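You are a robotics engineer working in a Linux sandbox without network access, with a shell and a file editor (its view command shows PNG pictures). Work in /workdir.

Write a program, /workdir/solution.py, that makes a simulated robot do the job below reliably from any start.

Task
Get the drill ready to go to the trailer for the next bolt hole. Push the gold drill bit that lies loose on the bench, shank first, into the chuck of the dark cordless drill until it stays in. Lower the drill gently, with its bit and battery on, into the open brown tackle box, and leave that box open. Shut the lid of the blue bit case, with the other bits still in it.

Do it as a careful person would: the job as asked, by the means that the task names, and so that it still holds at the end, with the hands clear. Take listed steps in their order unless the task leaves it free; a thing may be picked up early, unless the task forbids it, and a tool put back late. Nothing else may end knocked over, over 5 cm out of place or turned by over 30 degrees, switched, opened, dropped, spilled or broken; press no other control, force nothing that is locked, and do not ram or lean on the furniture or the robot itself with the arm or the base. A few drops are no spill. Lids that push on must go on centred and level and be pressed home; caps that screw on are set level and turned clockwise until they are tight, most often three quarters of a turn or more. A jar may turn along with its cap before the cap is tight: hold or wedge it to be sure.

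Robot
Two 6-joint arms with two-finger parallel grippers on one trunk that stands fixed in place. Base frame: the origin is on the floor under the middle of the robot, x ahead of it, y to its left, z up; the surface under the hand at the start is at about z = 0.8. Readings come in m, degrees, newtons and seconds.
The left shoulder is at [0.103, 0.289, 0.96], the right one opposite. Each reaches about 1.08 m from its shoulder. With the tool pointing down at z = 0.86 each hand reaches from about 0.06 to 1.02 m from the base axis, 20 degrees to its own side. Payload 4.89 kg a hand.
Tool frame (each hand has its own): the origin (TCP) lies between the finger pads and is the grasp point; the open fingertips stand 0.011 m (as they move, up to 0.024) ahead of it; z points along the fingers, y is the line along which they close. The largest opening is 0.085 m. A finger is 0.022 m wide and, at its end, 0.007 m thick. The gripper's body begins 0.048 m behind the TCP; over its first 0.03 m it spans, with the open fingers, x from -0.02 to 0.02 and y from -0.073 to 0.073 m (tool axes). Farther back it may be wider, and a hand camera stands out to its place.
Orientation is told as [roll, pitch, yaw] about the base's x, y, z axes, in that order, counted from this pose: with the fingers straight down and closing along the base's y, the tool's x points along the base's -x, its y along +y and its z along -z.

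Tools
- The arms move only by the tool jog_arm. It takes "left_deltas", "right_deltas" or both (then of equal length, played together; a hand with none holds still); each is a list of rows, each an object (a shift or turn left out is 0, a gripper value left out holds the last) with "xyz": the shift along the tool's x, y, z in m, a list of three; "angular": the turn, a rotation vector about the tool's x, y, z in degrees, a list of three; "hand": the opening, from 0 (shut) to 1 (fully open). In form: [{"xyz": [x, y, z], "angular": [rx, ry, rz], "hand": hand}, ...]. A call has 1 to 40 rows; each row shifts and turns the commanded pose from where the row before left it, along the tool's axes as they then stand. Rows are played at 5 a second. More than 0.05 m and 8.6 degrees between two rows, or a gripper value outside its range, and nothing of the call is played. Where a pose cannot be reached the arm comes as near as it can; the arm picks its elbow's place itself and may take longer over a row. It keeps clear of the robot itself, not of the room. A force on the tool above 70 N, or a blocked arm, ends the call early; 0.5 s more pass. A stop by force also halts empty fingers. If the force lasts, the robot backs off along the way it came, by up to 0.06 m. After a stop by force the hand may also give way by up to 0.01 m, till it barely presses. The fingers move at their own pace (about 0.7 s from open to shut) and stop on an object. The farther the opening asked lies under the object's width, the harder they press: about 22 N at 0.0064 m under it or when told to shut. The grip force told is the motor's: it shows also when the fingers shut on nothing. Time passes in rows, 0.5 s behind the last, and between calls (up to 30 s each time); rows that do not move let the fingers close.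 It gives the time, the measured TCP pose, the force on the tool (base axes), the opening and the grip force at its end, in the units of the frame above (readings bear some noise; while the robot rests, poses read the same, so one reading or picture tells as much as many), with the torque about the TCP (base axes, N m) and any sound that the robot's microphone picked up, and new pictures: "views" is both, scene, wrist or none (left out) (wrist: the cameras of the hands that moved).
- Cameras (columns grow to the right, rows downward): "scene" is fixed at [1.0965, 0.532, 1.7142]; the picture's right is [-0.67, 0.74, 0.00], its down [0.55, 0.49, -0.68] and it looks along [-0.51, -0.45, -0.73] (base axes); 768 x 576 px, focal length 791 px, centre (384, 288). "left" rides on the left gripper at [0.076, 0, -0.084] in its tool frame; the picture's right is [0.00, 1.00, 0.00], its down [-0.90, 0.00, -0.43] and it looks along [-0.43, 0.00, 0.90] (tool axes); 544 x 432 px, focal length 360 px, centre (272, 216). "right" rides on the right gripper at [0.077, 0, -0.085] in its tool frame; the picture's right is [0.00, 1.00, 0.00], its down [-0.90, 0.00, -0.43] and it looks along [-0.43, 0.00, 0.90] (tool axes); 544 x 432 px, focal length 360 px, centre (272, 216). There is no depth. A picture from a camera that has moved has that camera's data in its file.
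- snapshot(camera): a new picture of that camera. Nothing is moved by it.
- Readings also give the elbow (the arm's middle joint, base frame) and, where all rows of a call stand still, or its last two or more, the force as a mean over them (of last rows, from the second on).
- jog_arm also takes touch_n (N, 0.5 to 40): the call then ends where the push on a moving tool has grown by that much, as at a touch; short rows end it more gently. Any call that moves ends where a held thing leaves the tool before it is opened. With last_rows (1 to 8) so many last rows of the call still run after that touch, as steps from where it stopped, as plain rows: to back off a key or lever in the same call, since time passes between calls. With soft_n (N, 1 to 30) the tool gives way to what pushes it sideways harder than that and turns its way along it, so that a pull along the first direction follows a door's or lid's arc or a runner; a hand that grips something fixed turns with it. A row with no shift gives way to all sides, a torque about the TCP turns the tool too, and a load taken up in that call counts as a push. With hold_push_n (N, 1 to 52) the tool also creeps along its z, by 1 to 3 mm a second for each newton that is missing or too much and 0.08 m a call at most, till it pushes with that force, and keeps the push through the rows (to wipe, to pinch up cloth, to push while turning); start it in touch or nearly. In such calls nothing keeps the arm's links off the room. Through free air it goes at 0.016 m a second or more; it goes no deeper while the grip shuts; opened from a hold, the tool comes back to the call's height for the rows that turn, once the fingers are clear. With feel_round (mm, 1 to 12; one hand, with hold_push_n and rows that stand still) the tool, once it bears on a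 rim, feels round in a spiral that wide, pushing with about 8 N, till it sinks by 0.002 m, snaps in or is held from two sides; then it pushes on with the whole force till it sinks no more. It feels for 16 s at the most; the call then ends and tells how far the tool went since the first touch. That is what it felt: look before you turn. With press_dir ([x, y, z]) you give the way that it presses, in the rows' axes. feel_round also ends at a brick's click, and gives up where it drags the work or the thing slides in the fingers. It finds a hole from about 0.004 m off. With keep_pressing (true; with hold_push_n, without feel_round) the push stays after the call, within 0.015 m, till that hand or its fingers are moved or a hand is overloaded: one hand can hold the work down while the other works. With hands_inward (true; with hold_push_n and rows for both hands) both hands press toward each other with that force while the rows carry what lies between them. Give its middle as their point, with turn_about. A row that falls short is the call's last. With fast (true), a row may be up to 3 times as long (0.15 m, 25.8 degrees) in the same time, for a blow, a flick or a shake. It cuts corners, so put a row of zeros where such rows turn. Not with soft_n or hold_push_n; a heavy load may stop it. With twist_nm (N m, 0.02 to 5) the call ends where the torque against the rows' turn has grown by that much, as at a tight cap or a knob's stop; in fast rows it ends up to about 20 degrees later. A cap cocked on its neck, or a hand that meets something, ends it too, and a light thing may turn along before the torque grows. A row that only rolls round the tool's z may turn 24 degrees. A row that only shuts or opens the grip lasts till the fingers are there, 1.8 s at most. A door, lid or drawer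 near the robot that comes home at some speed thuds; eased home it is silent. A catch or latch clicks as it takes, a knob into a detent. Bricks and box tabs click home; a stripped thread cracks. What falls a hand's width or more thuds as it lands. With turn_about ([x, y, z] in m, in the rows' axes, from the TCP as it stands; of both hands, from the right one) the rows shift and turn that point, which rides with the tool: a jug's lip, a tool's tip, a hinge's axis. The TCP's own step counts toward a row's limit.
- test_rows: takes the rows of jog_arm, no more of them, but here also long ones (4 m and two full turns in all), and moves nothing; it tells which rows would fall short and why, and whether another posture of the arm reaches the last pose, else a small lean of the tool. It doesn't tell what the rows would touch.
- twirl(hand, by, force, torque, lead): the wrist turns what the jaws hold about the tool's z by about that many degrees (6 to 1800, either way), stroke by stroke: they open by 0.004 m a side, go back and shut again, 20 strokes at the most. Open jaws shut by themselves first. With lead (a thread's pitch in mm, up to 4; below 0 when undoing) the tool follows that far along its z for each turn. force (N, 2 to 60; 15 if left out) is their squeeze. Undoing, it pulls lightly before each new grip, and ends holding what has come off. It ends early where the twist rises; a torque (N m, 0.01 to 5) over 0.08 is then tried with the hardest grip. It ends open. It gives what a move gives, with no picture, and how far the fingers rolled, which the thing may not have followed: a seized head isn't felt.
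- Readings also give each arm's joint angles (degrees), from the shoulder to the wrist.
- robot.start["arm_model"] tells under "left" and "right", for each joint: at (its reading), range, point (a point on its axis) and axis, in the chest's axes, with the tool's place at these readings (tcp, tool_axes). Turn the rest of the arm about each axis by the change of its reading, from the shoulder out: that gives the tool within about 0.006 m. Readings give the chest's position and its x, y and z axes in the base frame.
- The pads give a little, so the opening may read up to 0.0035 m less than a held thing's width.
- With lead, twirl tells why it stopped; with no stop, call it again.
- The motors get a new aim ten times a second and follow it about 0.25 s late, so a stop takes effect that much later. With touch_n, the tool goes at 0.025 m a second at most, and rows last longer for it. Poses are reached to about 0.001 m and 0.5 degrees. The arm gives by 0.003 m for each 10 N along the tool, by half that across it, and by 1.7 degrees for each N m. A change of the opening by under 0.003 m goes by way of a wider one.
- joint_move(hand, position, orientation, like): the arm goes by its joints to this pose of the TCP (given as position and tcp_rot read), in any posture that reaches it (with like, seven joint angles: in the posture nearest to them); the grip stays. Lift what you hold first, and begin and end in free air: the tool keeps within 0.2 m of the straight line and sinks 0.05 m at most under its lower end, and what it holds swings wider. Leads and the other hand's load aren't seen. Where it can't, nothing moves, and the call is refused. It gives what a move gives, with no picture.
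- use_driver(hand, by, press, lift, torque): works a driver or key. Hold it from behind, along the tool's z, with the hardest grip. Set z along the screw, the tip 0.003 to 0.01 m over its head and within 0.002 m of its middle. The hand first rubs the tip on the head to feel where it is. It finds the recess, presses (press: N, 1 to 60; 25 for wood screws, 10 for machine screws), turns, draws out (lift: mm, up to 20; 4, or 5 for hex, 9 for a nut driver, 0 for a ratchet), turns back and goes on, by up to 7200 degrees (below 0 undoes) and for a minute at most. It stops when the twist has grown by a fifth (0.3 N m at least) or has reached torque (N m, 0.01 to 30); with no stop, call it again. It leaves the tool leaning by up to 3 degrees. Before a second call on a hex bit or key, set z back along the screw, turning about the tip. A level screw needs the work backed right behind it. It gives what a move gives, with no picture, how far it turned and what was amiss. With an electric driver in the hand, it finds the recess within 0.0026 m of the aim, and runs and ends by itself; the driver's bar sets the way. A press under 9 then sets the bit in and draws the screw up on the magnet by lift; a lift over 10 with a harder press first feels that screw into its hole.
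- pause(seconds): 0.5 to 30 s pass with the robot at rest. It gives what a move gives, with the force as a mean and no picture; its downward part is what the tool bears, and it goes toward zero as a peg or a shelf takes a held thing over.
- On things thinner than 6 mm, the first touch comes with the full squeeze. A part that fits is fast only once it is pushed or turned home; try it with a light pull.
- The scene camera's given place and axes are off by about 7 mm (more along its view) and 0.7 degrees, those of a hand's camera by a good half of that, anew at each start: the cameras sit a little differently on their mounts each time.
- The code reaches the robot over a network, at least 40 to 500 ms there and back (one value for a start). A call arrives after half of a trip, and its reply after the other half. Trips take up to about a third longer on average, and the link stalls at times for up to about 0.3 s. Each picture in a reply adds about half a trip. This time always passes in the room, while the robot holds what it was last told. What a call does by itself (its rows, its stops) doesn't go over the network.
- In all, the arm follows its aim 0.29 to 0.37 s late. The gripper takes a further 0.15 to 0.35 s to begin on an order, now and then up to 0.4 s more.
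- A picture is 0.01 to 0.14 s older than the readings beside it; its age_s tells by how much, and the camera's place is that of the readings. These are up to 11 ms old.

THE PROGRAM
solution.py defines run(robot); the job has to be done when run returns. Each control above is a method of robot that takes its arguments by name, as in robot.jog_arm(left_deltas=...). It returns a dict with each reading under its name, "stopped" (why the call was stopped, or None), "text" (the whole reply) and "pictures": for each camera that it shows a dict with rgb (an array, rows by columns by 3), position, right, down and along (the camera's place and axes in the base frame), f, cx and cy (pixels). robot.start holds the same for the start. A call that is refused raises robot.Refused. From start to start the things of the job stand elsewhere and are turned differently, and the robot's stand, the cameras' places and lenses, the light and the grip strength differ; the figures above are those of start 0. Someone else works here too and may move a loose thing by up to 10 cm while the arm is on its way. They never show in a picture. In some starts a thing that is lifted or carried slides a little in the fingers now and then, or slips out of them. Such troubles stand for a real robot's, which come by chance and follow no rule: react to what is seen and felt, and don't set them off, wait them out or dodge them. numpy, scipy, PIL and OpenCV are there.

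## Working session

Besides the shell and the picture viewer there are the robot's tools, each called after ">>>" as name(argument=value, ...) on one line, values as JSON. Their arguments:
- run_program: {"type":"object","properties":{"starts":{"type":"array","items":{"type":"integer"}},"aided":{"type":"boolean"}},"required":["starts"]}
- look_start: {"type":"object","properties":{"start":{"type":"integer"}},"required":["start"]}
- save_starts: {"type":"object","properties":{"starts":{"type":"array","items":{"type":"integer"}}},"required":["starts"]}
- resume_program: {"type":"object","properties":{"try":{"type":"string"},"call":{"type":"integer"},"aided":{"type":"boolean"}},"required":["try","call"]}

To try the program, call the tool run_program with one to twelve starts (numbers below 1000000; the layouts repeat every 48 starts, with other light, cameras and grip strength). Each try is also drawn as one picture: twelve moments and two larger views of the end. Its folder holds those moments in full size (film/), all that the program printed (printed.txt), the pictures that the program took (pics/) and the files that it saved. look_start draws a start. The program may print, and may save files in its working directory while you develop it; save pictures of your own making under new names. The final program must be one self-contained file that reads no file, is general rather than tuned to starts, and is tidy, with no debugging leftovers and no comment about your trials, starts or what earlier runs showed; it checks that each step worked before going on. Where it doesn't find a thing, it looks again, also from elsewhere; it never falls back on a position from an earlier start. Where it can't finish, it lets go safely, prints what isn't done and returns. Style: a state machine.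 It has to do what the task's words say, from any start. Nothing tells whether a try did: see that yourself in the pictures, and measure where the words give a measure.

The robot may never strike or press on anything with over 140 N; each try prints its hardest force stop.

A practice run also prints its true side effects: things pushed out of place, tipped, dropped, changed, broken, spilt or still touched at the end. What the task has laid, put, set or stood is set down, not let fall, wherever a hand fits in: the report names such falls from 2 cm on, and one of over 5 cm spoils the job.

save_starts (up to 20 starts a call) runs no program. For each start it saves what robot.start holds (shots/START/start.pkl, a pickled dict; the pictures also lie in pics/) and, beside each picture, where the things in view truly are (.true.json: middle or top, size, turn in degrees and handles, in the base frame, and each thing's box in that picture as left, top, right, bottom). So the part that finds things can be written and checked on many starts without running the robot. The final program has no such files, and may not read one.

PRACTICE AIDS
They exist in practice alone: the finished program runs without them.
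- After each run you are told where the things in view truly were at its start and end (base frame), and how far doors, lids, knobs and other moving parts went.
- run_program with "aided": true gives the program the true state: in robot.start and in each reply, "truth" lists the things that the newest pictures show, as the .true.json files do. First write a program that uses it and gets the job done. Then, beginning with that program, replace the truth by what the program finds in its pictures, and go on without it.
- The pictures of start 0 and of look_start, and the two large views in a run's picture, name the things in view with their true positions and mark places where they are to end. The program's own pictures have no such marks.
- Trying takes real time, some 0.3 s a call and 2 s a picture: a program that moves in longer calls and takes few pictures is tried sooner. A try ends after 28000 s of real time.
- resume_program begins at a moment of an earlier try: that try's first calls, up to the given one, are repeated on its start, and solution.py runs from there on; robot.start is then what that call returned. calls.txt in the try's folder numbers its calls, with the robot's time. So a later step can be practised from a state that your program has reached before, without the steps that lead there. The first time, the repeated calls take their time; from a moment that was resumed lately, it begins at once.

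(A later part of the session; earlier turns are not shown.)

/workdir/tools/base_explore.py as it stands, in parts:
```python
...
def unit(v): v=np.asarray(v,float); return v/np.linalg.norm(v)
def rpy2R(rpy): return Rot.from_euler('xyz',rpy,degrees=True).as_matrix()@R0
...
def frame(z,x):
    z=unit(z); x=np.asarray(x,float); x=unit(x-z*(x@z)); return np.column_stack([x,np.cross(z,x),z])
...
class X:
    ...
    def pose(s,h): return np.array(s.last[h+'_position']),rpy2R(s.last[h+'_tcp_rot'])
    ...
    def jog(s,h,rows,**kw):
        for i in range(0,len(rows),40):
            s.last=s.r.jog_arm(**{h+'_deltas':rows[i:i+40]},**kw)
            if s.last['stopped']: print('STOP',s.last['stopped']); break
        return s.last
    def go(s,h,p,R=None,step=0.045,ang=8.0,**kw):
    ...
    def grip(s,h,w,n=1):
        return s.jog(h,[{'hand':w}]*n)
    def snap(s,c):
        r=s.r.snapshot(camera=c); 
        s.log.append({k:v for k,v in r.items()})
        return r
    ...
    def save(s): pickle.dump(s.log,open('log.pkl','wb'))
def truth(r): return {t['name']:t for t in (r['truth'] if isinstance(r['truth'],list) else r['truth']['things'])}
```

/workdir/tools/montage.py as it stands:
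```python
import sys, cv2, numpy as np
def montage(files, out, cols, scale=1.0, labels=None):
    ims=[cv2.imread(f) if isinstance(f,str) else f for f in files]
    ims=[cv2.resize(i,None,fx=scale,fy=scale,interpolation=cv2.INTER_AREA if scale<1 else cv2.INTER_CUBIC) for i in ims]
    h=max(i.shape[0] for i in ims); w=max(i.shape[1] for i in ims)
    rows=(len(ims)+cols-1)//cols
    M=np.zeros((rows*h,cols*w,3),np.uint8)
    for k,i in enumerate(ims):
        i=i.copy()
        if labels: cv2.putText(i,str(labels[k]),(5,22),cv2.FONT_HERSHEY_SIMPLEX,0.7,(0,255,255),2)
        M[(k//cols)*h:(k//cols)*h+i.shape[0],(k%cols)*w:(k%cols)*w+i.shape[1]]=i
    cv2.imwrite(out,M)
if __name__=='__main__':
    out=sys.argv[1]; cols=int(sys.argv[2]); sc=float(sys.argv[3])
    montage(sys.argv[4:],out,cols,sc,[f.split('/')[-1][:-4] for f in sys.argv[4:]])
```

View /workdir/tmp/a.png

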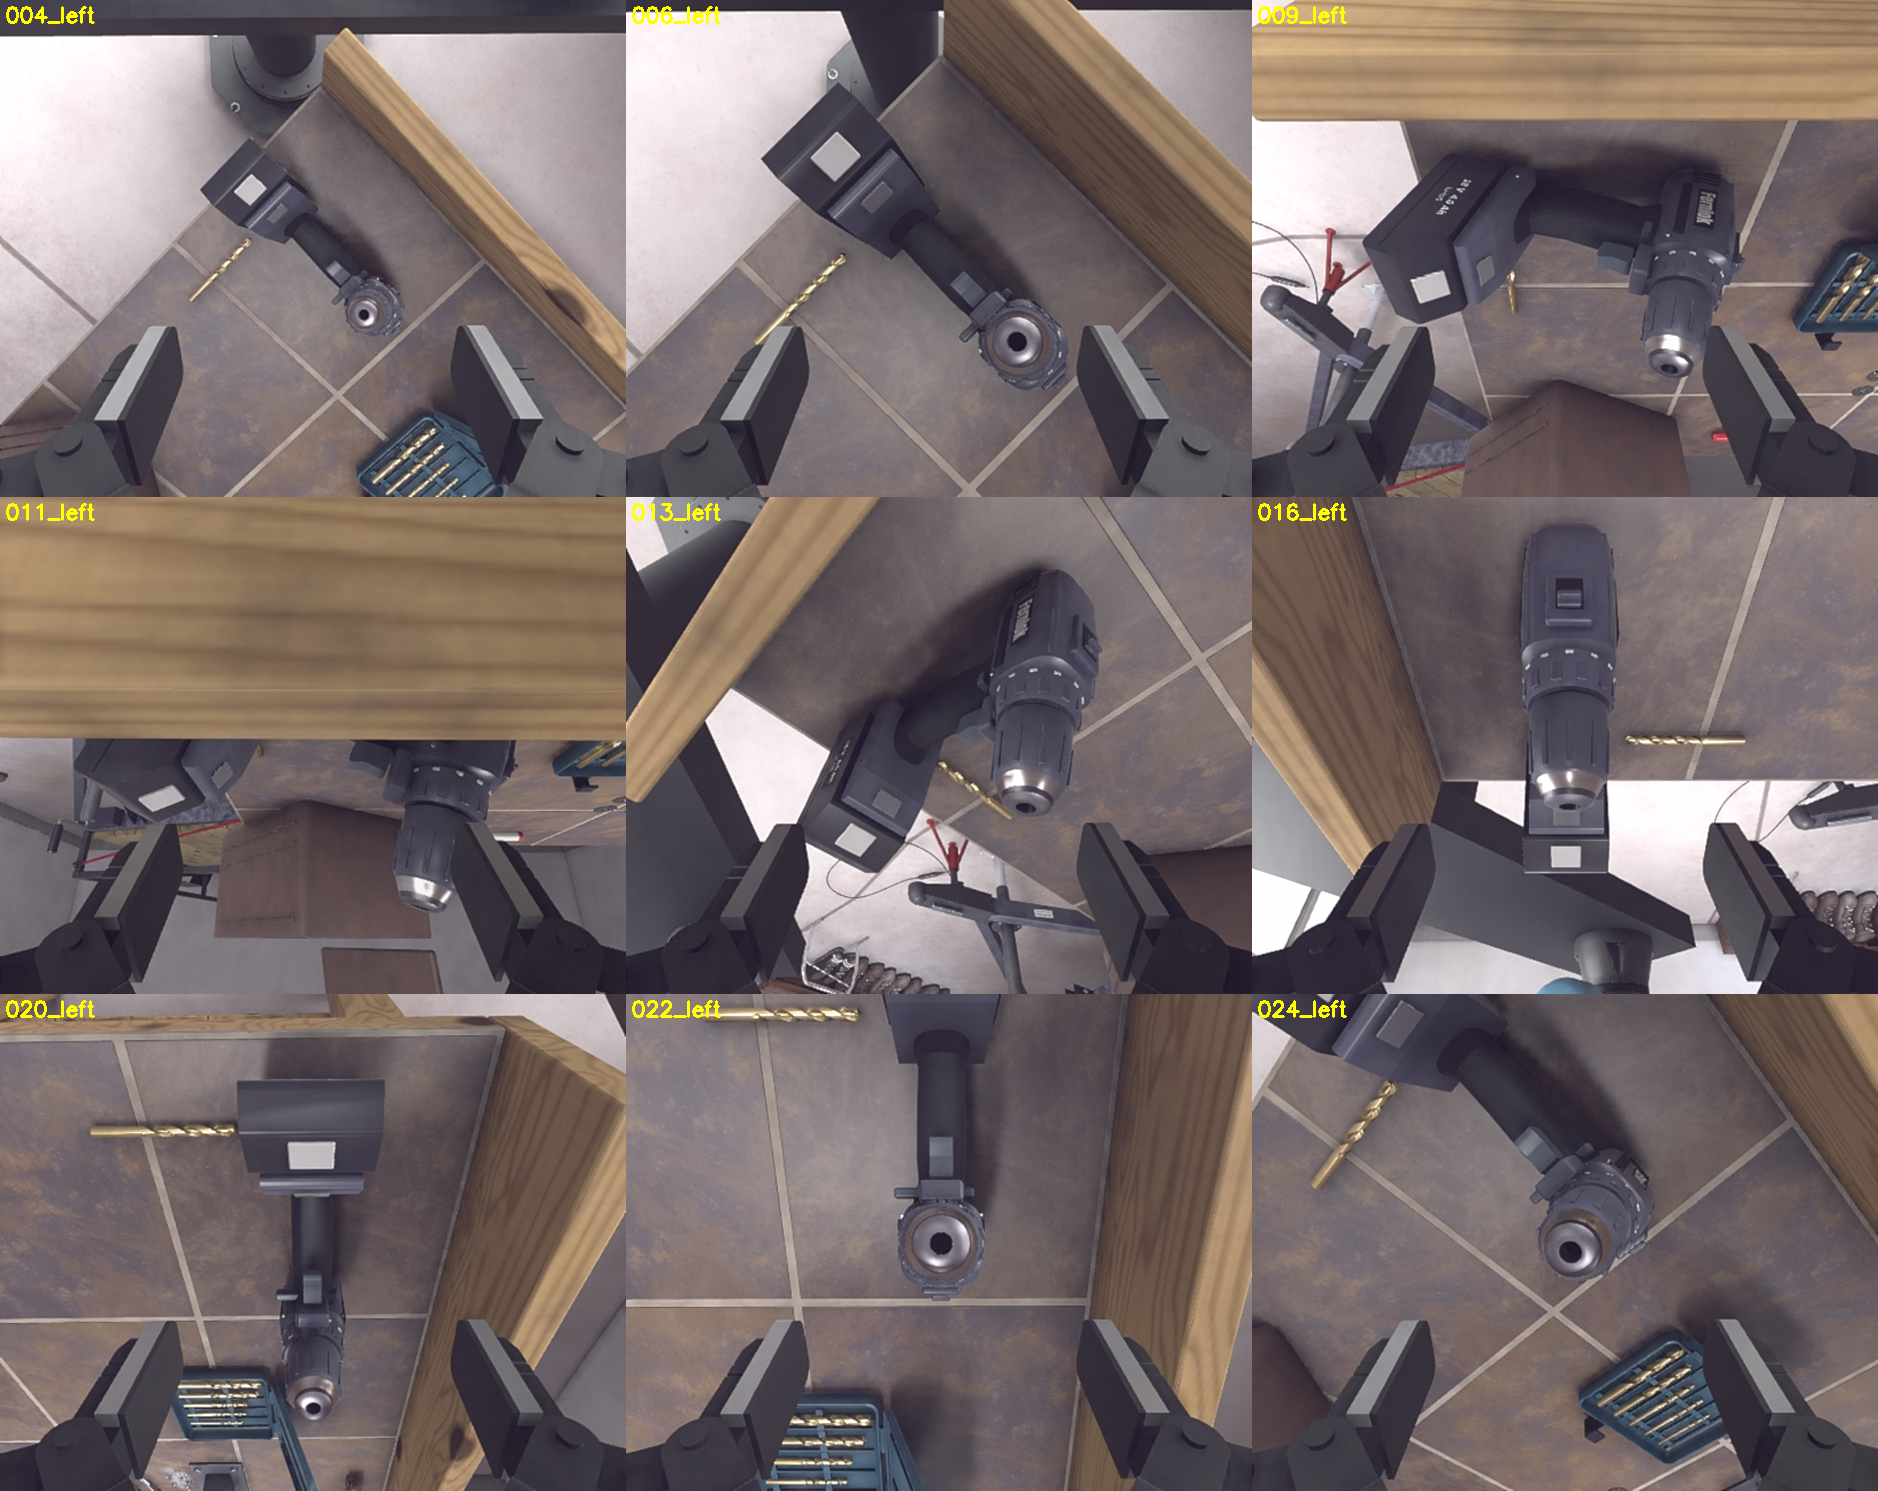

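View /workdir/tmp/b.png

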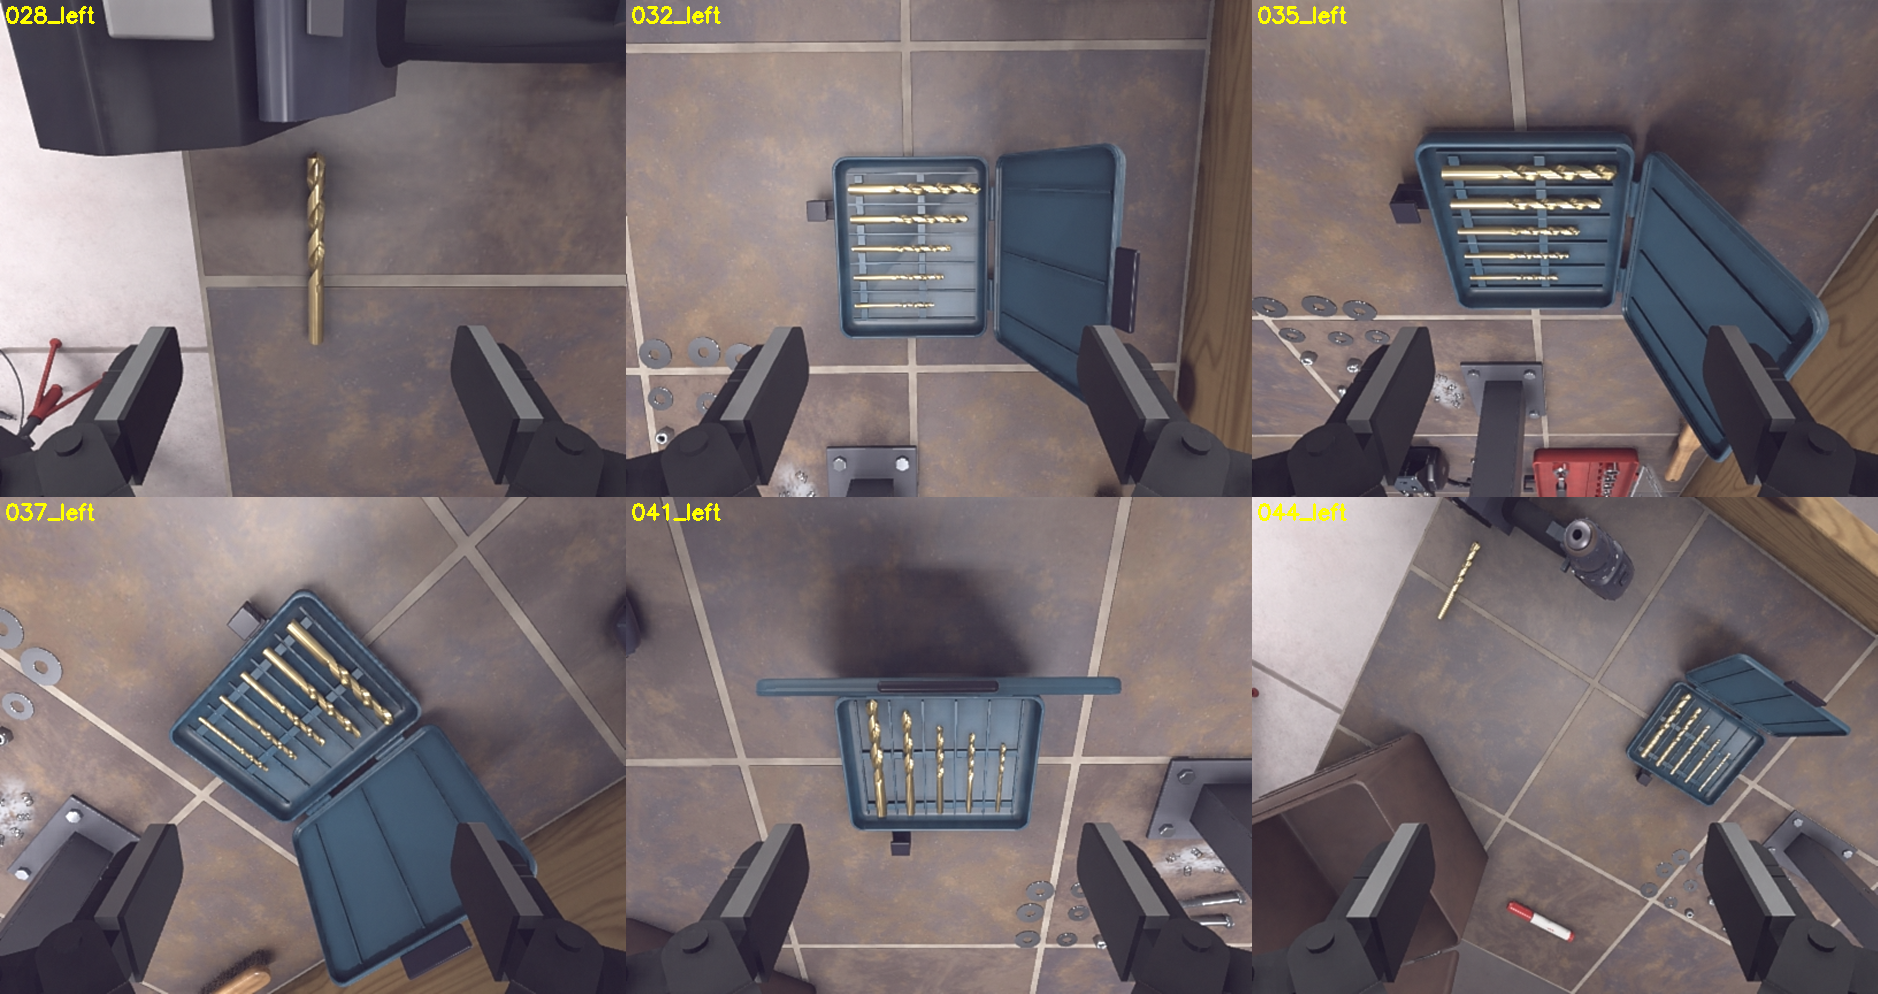

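```bash
cd /workdir; cat tools/base_explore.py > solution.py; cat >> solution.py <<'EOF'
def brief(x,h,tag=''):
    r=x.last
    print(tag,r[h+'_position'],r[h+'_tcp_rot'],'F',r[h+'_ft_force'],'T',r[h+'_torque'],'w',r[h+'_gripper_width'],r[h+'_grip_force'],r['stopped'],[ (k,v) for k,v in r.items() if 'sound' in k or 'heard' in k])
def run(robot):
    x=X(robot); h='left'; ez=np.array([0,0,1.])
    T=truth(robot.start)
    x.go('right',[0.35,-0.45,1.25])
    s=unit([1,-1,0]); b=np.array([0.470,-0.045,0.8045])
    def tool(phi):
        f=np.radians(phi); return frame(s*np.sin(f)-ez*np.cos(f), s*np.cos(f)+ez*np.sin(f))
    x.go(h,[0.47,0.1,1.1],rpy2R([0,0,70]))
    x.go(h,[0.45,0.08,0.95],tool(0))
    x.grip(h,0.11)
    for phi in (0,35):
        x.go(h,[0.45,0.08,0.84],tool(phi))
        x.go(h,[0.45,0.08,0.81],step=0.001,touch_n=3); brief(x,h,'touch%d'%phi)
        x.last=robot.pause(seconds=1); brief(x,h)
        x.go(h,[0.45,0.08,0.86])
    x.grip(h,0.45)
    phi=35; f=np.radians(phi); R=tool(phi)
    low=R@np.array([-0.011,0,0.024])
    g=b-s*0.022
    p=g-low; p[2]=0.8-low[2]+0.001
    x.go(h,p+ez*0.1,R); x.snap(h)
    x.go(h,p+ez*0.01); x.go(h,p,step=0.005); brief(x,h,'at')
    x.snap(h)
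    x.grip(h,0,3); brief(x,h,'shut')
    p,R=x.pose(h)
    x.snap(h)
    endT=R.T@(b+s*0.058-p); axT=R.T@s
    print('end',endT,axT)
    x.go(h,p+ez*0.08); brief(x,h,'lift'); r=x.snap(h); print(truth(r).get('large drill bit'))
    x.go(h,[0.5,0.05,1.12])
    m=np.array(T['drill chuck']['pivot']); a=unit(T['drill chuck']['axis'])
    # tool body toward -x,+y
    lean=np.array([-0.7,0.7,0]); lean=unit(lean-a*(lean@a))
    z=-a*np.sin(f)-lean*np.cos(f); xx=-a*np.cos(f)+lean*np.sin(f)
    R=frame(z,xx)
    x.go(h,m+a*0.04-R@endT,R); x.snap(h)
    x.go(h,m+a*0.008-R@endT,R); r=x.snap(h); print(truth(r).get('large drill bit')); x.snap('scene')
    x.last=robot.pause(seconds=1); brief(x,h,'pre'); print(x.last['text'])
    for k in range(22):
        x.jog(h,[{'xyz':(axT*0.002).tolist()},{},{}])
        p,R1=x.pose(h); d=(m-(p+R1@endT))@a
        F=np.array(x.last[h+'_ft_force'])
        print(k,round(d*1000,1),'Fax',round(F@a,1),'F',F,x.last['stopped'], [l for l in x.last['text'].split('\n') if 'sound' in l or 'click' in l])
        if F@a>35: break
    r=x.snap(h); print(truth(r).get('large drill bit')); x.snap('scene')
    x.save()
EOF
```

```text
(no output)
```

>>> run_program(starts=[2], aided=true)

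```text
start 2: the program ran to its end; ended at 81 s after 53 calls; force stops 0; side effects: none; picture: runs/006_start2/film.png
truly, at the start (base frame, m): drill chuck middle [0.611, 0.008, 0.948], turned to -0.0 degrees (shut 0.0, open 360.0); black cordless drill middle [0.643, 0.02, 0.86], turned 111.0 degrees; blue bit case lid middle [0.702, 0.316, 0.888], turned to 112.0 degrees (shut 0.0, open 112.0); drill speed switch middle [0.557, -0.012, 0.891], slid to 0.0 (shut 0.0, open 0.01); drill clutch ring middle [0.6, 0.004, 0.913], turned to 0.0 degrees (shut 0.0, open 120.0); drill trigger middle [0.642, 0.02, 0.886], slid to -0.0 (shut 0.0, open 0.008); drill direction switch middle [0.618, 0.016, 0.873], slid to 0.005 (shut -0.005, open 0.005); large drill bit middle [0.47, -0.045, 0.805], turned -135.0 degrees; thickest drill bit middle [0.736, 0.203, 0.809], turned -135.0 degrees; thick drill bit middle [0.759, 0.219, 0.808], turned -135.0 degrees; brown tackle box middle [0.828, -0.241, 0.895], turned -41.0 degrees; drill battery middle [0.761, 0.065, 0.864], turned 111.0 degrees; blue bit case middle [0.776, 0.243, 0.811], turned -135.0 degrees; medium drill bit middle [0.785, 0.233, 0.807], turned -135.0 degrees; thin drill bit middle [0.807, 0.251, 0.806], turned -135.0 degrees; tackle box lid middle [0.932, -0.332, 1.136], turned to 98.0 degrees (shut 0.0, open 98.0)
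truly, at the end (base frame, m): drill chuck middle [0.611, 0.008, 0.948], turned to -0.0 degrees (shut 0.0, open 360.0); black cordless drill middle [0.643, 0.02, 0.86], turned 111.0 degrees; blue bit case lid middle [0.702, 0.316, 0.888], turned to 112.0 degrees (shut 0.0, open 112.0); drill clutch ring middle [0.6, 0.004, 0.913], turned to 0.0 degrees (shut 0.0, open 120.0); drill trigger middle [0.642, 0.02, 0.886], slid to -0.0 (shut 0.0, open 0.008); drill speed switch middle [0.557, -0.012, 0.891], slid to 0.0 (shut 0.0, open 0.01); drill direction switch middle [0.618, 0.016, 0.873], slid to 0.005 (shut -0.005, open 0.005); drill battery middle [0.761, 0.065, 0.864], turned 111.0 degrees; large drill bit middle [0.47, -0.045, 0.805], turned -135.0 degrees; thickest drill bit middle [0.736, 0.203, 0.809], turned -135.0 degrees; blue bit case latch middle [0.809, 0.155, 0.818], slid to 0.0 (shut 0.0, open 0.022); thick drill bit middle [0.759, 0.219, 0.808], turned -135.0 degrees; medium drill bit middle [0.785, 0.233, 0.807], turned -135.0 degrees; blue bit case middle [0.776, 0.243, 0.811], turned -135.0 degrees; thin drill bit middle [0.807, 0.251, 0.806], turned -135.0 degrees; brown tackle box middle [0.828, -0.241, 0.895], turned -41.0 degrees
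truly, parts that move: drill chuck turns from 0 (shut) to 360 (open) degrees: -0 at the start, -0 to -0 on the way, -0 at the end; blue bit case lid turns from 0 (shut) to 112 (open) degrees: 112 at the start, 112 to 112 on the way, 112 at the end; drill speed switch slides from 0 (shut) to 10 (open) mm: 0 at the start, 0 to 0 on the way, 0 at the end; drill clutch ring turns from 0 (shut) to 120 (open) degrees: 0 at the start, 0 to 0 on the way, 0 at the end; drill trigger slides from 0 (shut) to 8 (open) mm: -0 at the start, -0 to -0 on the way, -0 at the end; drill direction switch slides from -5 (shut) to 5 (open) mm: 5 at the start, 5 to 5 on the way, 5 at the end; tackle box lid turns from 0 (shut) to 98 (open) degrees: 98 at the start, 98 to 98 on the way, 98 at the end; blue bit case latch slides from 0 (shut) to 22 (open) mm: 0 at the start, 0 to 0 on the way, 0 at the end
 -7.2685623e-04  5.8354248e-01]
lift [0.4564, -0.027, 0.9473] [-0.1, 35.7, 134.9] F [0.5, 0.5, 0.1] T [-0.04, -0.01, 0.0] w 0.0 26.1 None []
{'name': 'large drill bit', 'centre': [0.47, -0.045, 0.805], 'size': [0.009, 0.009, 0.116], 'yaw': -135.0, 'tilt': 90, 'foot_top_z': [0.8, 0.809]}
off left [0.5  0.05 1.12] 0.0035 0.1
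{'name': 'large drill bit', 'centre': [0.47, -0.045, 0.805], 'size': [0.009, 0.009, 0.116], 'yaw': -135.0, 'tilt': 90, 'foot_top_z': [0.8, 0.809]}
pre [0.6004, 0.0676, 1.0711] [-24.3, -44.9, -27.4] F [-0.6, -0.1, 0.7] T [0.0, 0.01, -0.02] w 0.0 26.3 None []
time_s: 49.3
left_position: [0.6004, 0.0676, 1.0711]
left_tcp_rot: [-24.3, -44.9, -27.4]
left_ft_force: [-0.6, -0.1, 0.7]
left_mean force: [0.29, -0.18, 0.24]
left_torque: [0.0, 0.01, -0.02]
left_gripper_width: 0.0
left_grip_force: 26.3
left_joint angles: [7.3, 7.8, 0.0, 114.9, 158.3, 52.6, -17.8]
left_elbow: [0.1147, 0.4032, 1.3812]
right_position: [0.3522, -0.4477, 1.2466]
right_tcp_rot: [0.0, 0.0, 0.0]
right_ft_force: [0.3, 0.1, -0.2]
right_mean force: [-0.04, -0.09, 0.27]
right_torque: [0.03, 0.0, 0.01]
right_gripper_width: 0.0851
right_grip_force: 0.1
right_joint angles: [-32.5, -28.0, 0.0, 95.0, 67.0, 90.0, -32.5]
right_elbow: [-0.1062, -0.3046, 1.3339]
chest position: [-0.0001, 0.0, 0.9601]
chest axes: [[1.0, 0.0, 0.0], [0.0, 1.0, 0.0], [0.0, 0.0, 1.0]]
hardest press of base, trunk or arm so far: 67 N
stops so far: 2
0 -8.4 Fax -0.1 F [-0.3  0.1  0. ] None []
1 -5.6 Fax -0.2 F [-0.2  0.3 -0.2] None []
2 -3.7 Fax -0.3 F [ 0.1  0.  -0.4] None []
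3 -0.3 Fax -0.5 F [-0.2 -0.1 -0.5] None []
4 1.6 Fax 0.2 F [ 1.1  0.1 -0.2] None []
5 3.3 Fax 0.3 F [0.5 0.4 0.1] None []
6 5.5 Fax -0.5 F [-0.5 -0.1 -0.4] None []
7 7.5 Fax -0.5 F [ 0.3 -0.2 -0.6] None []
8 8.8 Fax -0.7 F [ 0.5 -0.4 -0.8] None []
9 11.3 Fax -0.4 F [-0.3 -0.6 -0.3] None []
10 13.2 Fax -0.1 F [-0.1 -1.1  0.1] None []
11 15.1 Fax 0.0 F [ 0.5 -1.   0. ] None []
12 17.2 Fax 0.2 F [ 0.  -0.2  0.2] None []
13 19.2 Fax 0.5 F [0.2 0.  0.5] None []
14 22.2 Fax -0.0 F [ 0.5  1.  -0.3] None []
15 24.4 Fax 0.1 F [ 0.3 -0.6  0.1] None []
16 26.5 Fax -0.3 F [-1.1  0.5  0. ] None []
17 27.3 Fax 0.4 F [ 0.4 -0.3  0.3] None []
18 28.6 Fax 0.2 F [0.4 0.9 0. ] None []
19 30.8 Fax 0.4 F [ 0.7 -0.4  0.2] None []
20 33.0 Fax 0.4 F [ 0.7 -0.4  0.2] None []
21 35.0 Fax -0.1 F [ 0.5 -0.1 -0.3] None []
{'name': 'large drill bit', 'centre': [0.47, -0.045, 0.805], 'size': [0.009, 0.009, 0.116], 'yaw': -135.0, 'tilt': 90, 'foot_top_z': [0.8, 0.809]}
```

```bash
cd /workdir; head -20 runs/006_start2/printed.txt; cat runs/006_start2/calls.txt | sed -n 1,24p | tr '\n' ';'; python3 tools/montage.py tmp/a.png 3 1.0 $(ls runs/006_start2/pics/*.png | sed -n 4,12p)
```

```text
off right [ 0.35 -0.45  1.25] 0.0046 0.3
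STOP stopped in row 19 (left hand): the force on the tool changed by as much as was asked; the commanded pose now lies on the row's line, as far along as the tool got
off left [0.45 0.08 0.81] 0.0145 0.0
touch0 [0.4514, 0.0804, 0.8244] [0.1, 0.0, 135.1] F [-0.6, -0.2, 1.4] T [0.01, -0.01, 0.04] w 0.0086 0.1 stopped in row 19 (left hand): the force on the tool changed by as much as was asked; the commanded pose now lies on the row's line, as far along as the tool got []
 [0.4513, 0.0805, 0.8244] [0.1, 0.0, 135.1] F [-0.1, 0.1, -0.7] T [-0.02, -0.01, 0.03] w 0.0086 0.0 None []
STOP stopped in row 17 (left hand): the force on the tool changed by as much as was asked; the commanded pose now lies on the row's line, as far along as the tool got
off left [0.45 0.08 0.81] 0.0163 0.1
touch35 [0.4496, 0.0803, 0.8263] [-0.5, 35.0, 134.6] F [0.1, 0.8, -0.3] T [-0.03, 0.01, -0.01] w 0.0086 0.1 stopped in row 17 (left hand): the force on the tool changed by as much as was asked; the commanded pose now lies on the row's line, as far along as the tool got []
 [0.4495, 0.0819, 0.8264] [-0.5, 35.0, 134.6] F [-0.7, 0.2, 0.4] T [-0.03, 0.02, 0.04] w 0.0086 0.0 None []
STOP stopped in row 3 (left hand): the arm was blocked (forearm on something outside); the commanded pose is now the measured one
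off left [ 0.451 -0.026  0.837] 0.0416 0.1
STOP stopped in row 6 (left hand): the arm was blocked (forearm on something outside); the commanded pose is now the measured one
off left [ 0.451 -0.026  0.827] 0.0422 0.7
at [0.4542, -0.028, 0.869] [-0.1, 35.7, 134.9] F [0.4, 0.2, 0.3] T [-0.01, 0.02, 0.01] w 0.0385 0.1 stopped in row 6 (left hand): the arm was blocked (forearm on something outside); the commanded pose is now the measured one []
shut [0.4543, -0.0278, 0.8689] [-0.1, 35.7, 134.9] F [1.2, 0.1, 0.0] T [-0.01, -0.05, 0.01] w 0.0 26.6 None []
end [0.02841435 0.00109287 0.09971822] [ 8.1208229e-01 -7.2685623e-04  5.8354248e-01]
lift [0.4564, -0.027, 0.9473] [-0.1, 35.7, 134.9] F [0.5, 0.5, 0.1] T [-0.04, -0.01, 0.0] w 0.0 26.1 None []
{'name': 'large drill bit', 'centre': [0.47, -0.045, 0.805], 'size': [0.009, 0.009, 0.116], 'yaw': -135.0, 'tilt': 90, 'foot_top_z': [0.8, 0.809]}
off left [0.5  0.05 1.12] 0.0035 0.1
{'name': 'large drill bit', 'centre': [0.47, -0.045, 0.805], 'size': [0.009, 0.009, 0.116], 'yaw': -135.0, 'tilt': 90, 'foot_top_z': [0.8, 0.809]}
1 2.4 s jog_arm;2 5.1 s jog_arm;3 7.7 s jog_arm;4 9.5 s jog_arm;5 10.9 s jog_arm;6 15.5 s jog_arm;7 17.2 s pause;8 18.2 s jog_arm;9 20.0 s jog_arm;10 24.2 s jog_arm;11 25.9 s pause;12 26.9 s jog_arm;13 28.5 s jog_arm;14 29.9 s jog_arm;15 30.2 s snapshot;16 32.6 s jog_arm;17 34.3 s jog_arm;18 34.5 s snapshot;19 36.7 s jog_arm;20 36.9 s snapshot;21 38.2 s jog_arm;22 38.4 s snapshot;23 40.4 s jog_arm;24 45.6 s jog_arm;
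```

View /workdir/runs/006_start2/film.png

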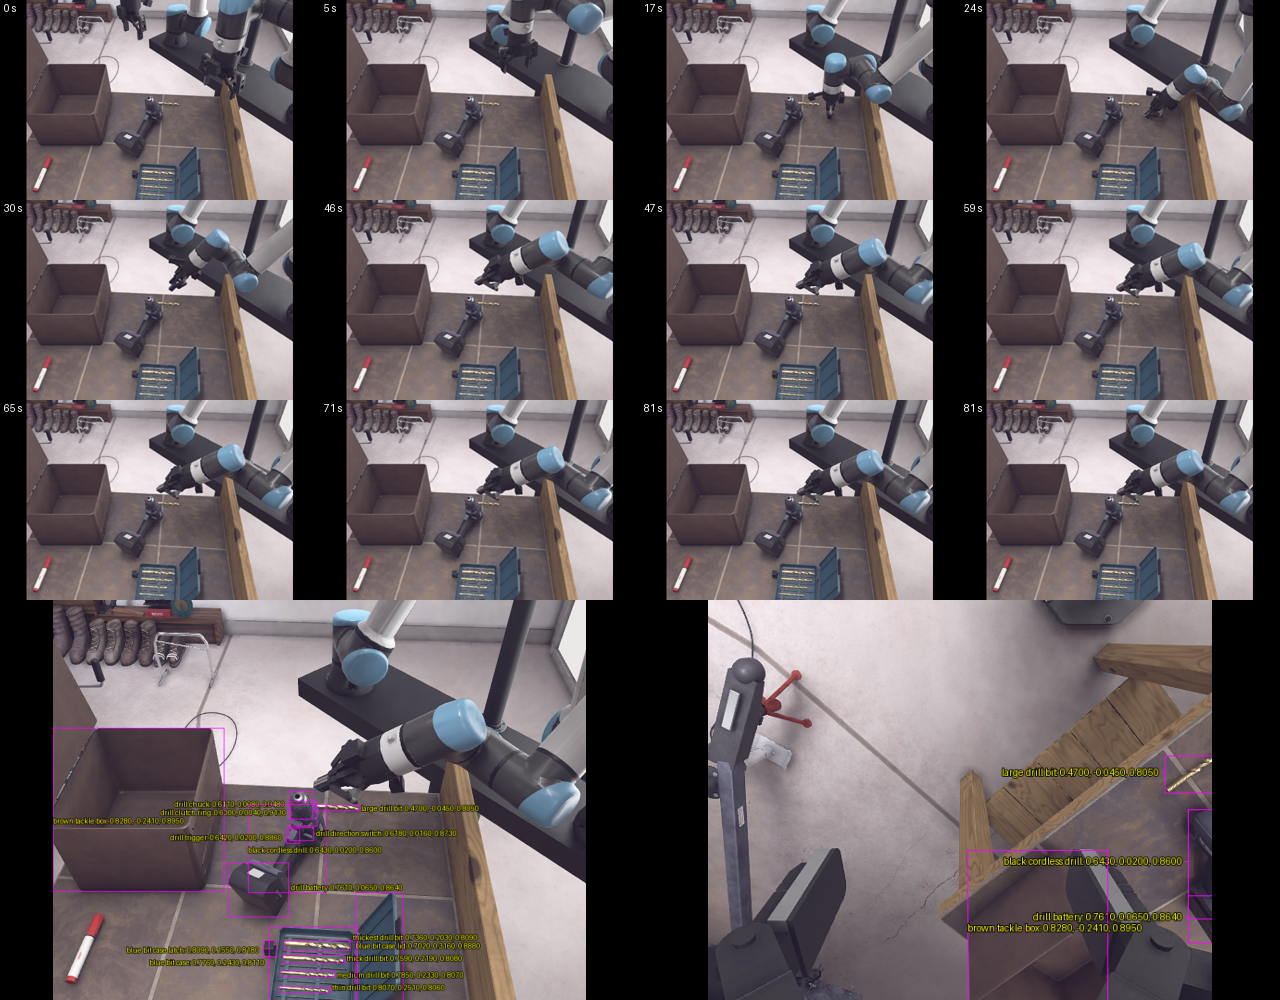

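```bash
cd /workdir; cat > tools/pic.py <<'EOF'
import json, cv2, numpy as np
def load(path):
    d=json.load(open(path[:-4]+'.json'))
    d={k:(np.array(v) if isinstance(v,list) else v) for k,v in d.items()}
    d['rgb']=cv2.imread(path)[:,:,::-1].copy(); return d
def proj(c,P):
    P=np.asarray(P,float)-c['position']; z=P@c['along']
    return np.stack([c['cx']+c['f']*(P@c['right'])/z, c['cy']+c['f']*(P@c['down'])/z],-1)
def ray(c,u,v): 
    d=c['along']+c['right']*(u-c['cx'])/c['f']+c['down']*(v-c['cy'])/c['f']; return d/np.linalg.norm(d)
def onz(c,u,v,z):
    d=ray(c,u,v); return c['position']+d*(z-c['position'][2])/d[2]
def onplane(c,u,v,p,n):
    d=ray(c,u,v); return c['position']+d*((np.asarray(p)-c['position'])@n)/(d@n)
def tri(obs):
    A=np.zeros((3,3)); b=np.zeros(3)
    for c,u,v in obs:
        d=ray(c,u,v); M=np.eye(3)-np.outer(d,d); A+=M; b+=M@c['position']
    return np.linalg.solve(A,b)
def rect(c,o,ex,ey,xr,yr,res):
    "orthographic resampling of the picture on a plane, with a grid"
    xs=np.arange(xr[0],xr[1],res); ys=np.arange(yr[1],yr[0],-res)
    X,Y=np.meshgrid(xs,ys); P=np.asarray(o)+X[...,None]*ex+Y[...,None]*ey
    uv=proj(c,P).astype(np.float32)-0.5
    return cv2.remap(c['rgb'][:,:,::-1],uv[...,0],uv[...,1],cv2.INTER_CUBIC)
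def grid(im,xr,yr,res,step,mm=True):
    o=im.copy()
    for x in np.arange(np.ceil(xr[0]/step)*step,xr[1],step):
        u=int(round((x-xr[0])/res)); cv2.line(o,(u,0),(u,im.shape[0]),(0,255,0),1); cv2.putText(im,'%d'%round(x*1000),(u+2,12),0,0.4,(0,255,255),1);cv2.putText(o,'%d'%round(x*1000),(u+2,12),0,0.4,(0,255,255),1)
    for y in np.arange(np.ceil(yr[0]/step)*step,yr[1],step):
        v=int(round((yr[1]-y)/res)); cv2.line(o,(0,v),(im.shape[1],v),(0,255,0),1); cv2.putText(im,'%d'%round(y*1000),(2,v-2),0,0.4,(0,255,255),1);cv2.putText(o,'%d'%round(y*1000),(2,v-2),0,0.4,(0,255,255),1)
    return cv2.addWeighted(o,0.25,im,0.75,0)
EOF
python3 -c "
import sys; sys.path.insert(0,'tools')
from pic import *
U=np.array([1,1,0])/2**.5; V=np.array([-1,1,0])/2**.5
ims=[]
for f in ['shots/30/pics/000_scene.png','shots/36/pics/000_scene.png']:
    c=load(f); xr=(0.1,1.5); yr=(-1.2,0.2)
    ims.append(grid(rect(c,[0,0,0.8],U,V,xr,yr,0.0015),xr,yr,0.0015,0.1))
cv2.imwrite('tmp/a.png',np.hstack(ims))
P='runs/005_start0/pics/'
a,b,c_=load(P+'004_left.png'),load(P+'006_left.png'),load(P+'020_left.png')
def uv(p): return np.round([p@U,p@V,p[2]],3)
print('table corner',uv(onz(a,323/1.15,92/1.15,0.8)),uv(onz(b,(941-626)/1.15,57/1.15,0.8)),uv(onz(c_,503/1.15,(1033-994)/1.15,0.8)))
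s=load('shots/0/pics/000_scene.png')
print('board top inner end',uv(tri([(a,326/1.15,52/1.15),(s,537,182)])), 'outer',uv(tri([(a,346/1.15,29/1.15),(s,555,181)])))
"

```

```text
table corner [ 0.243 -0.118  0.8  ] [ 0.238 -0.118  0.8  ] [ 0.239 -0.114  0.8  ]
board top inner end [ 0.239 -0.117  0.951] outer [ 0.239 -0.091  0.951]
```

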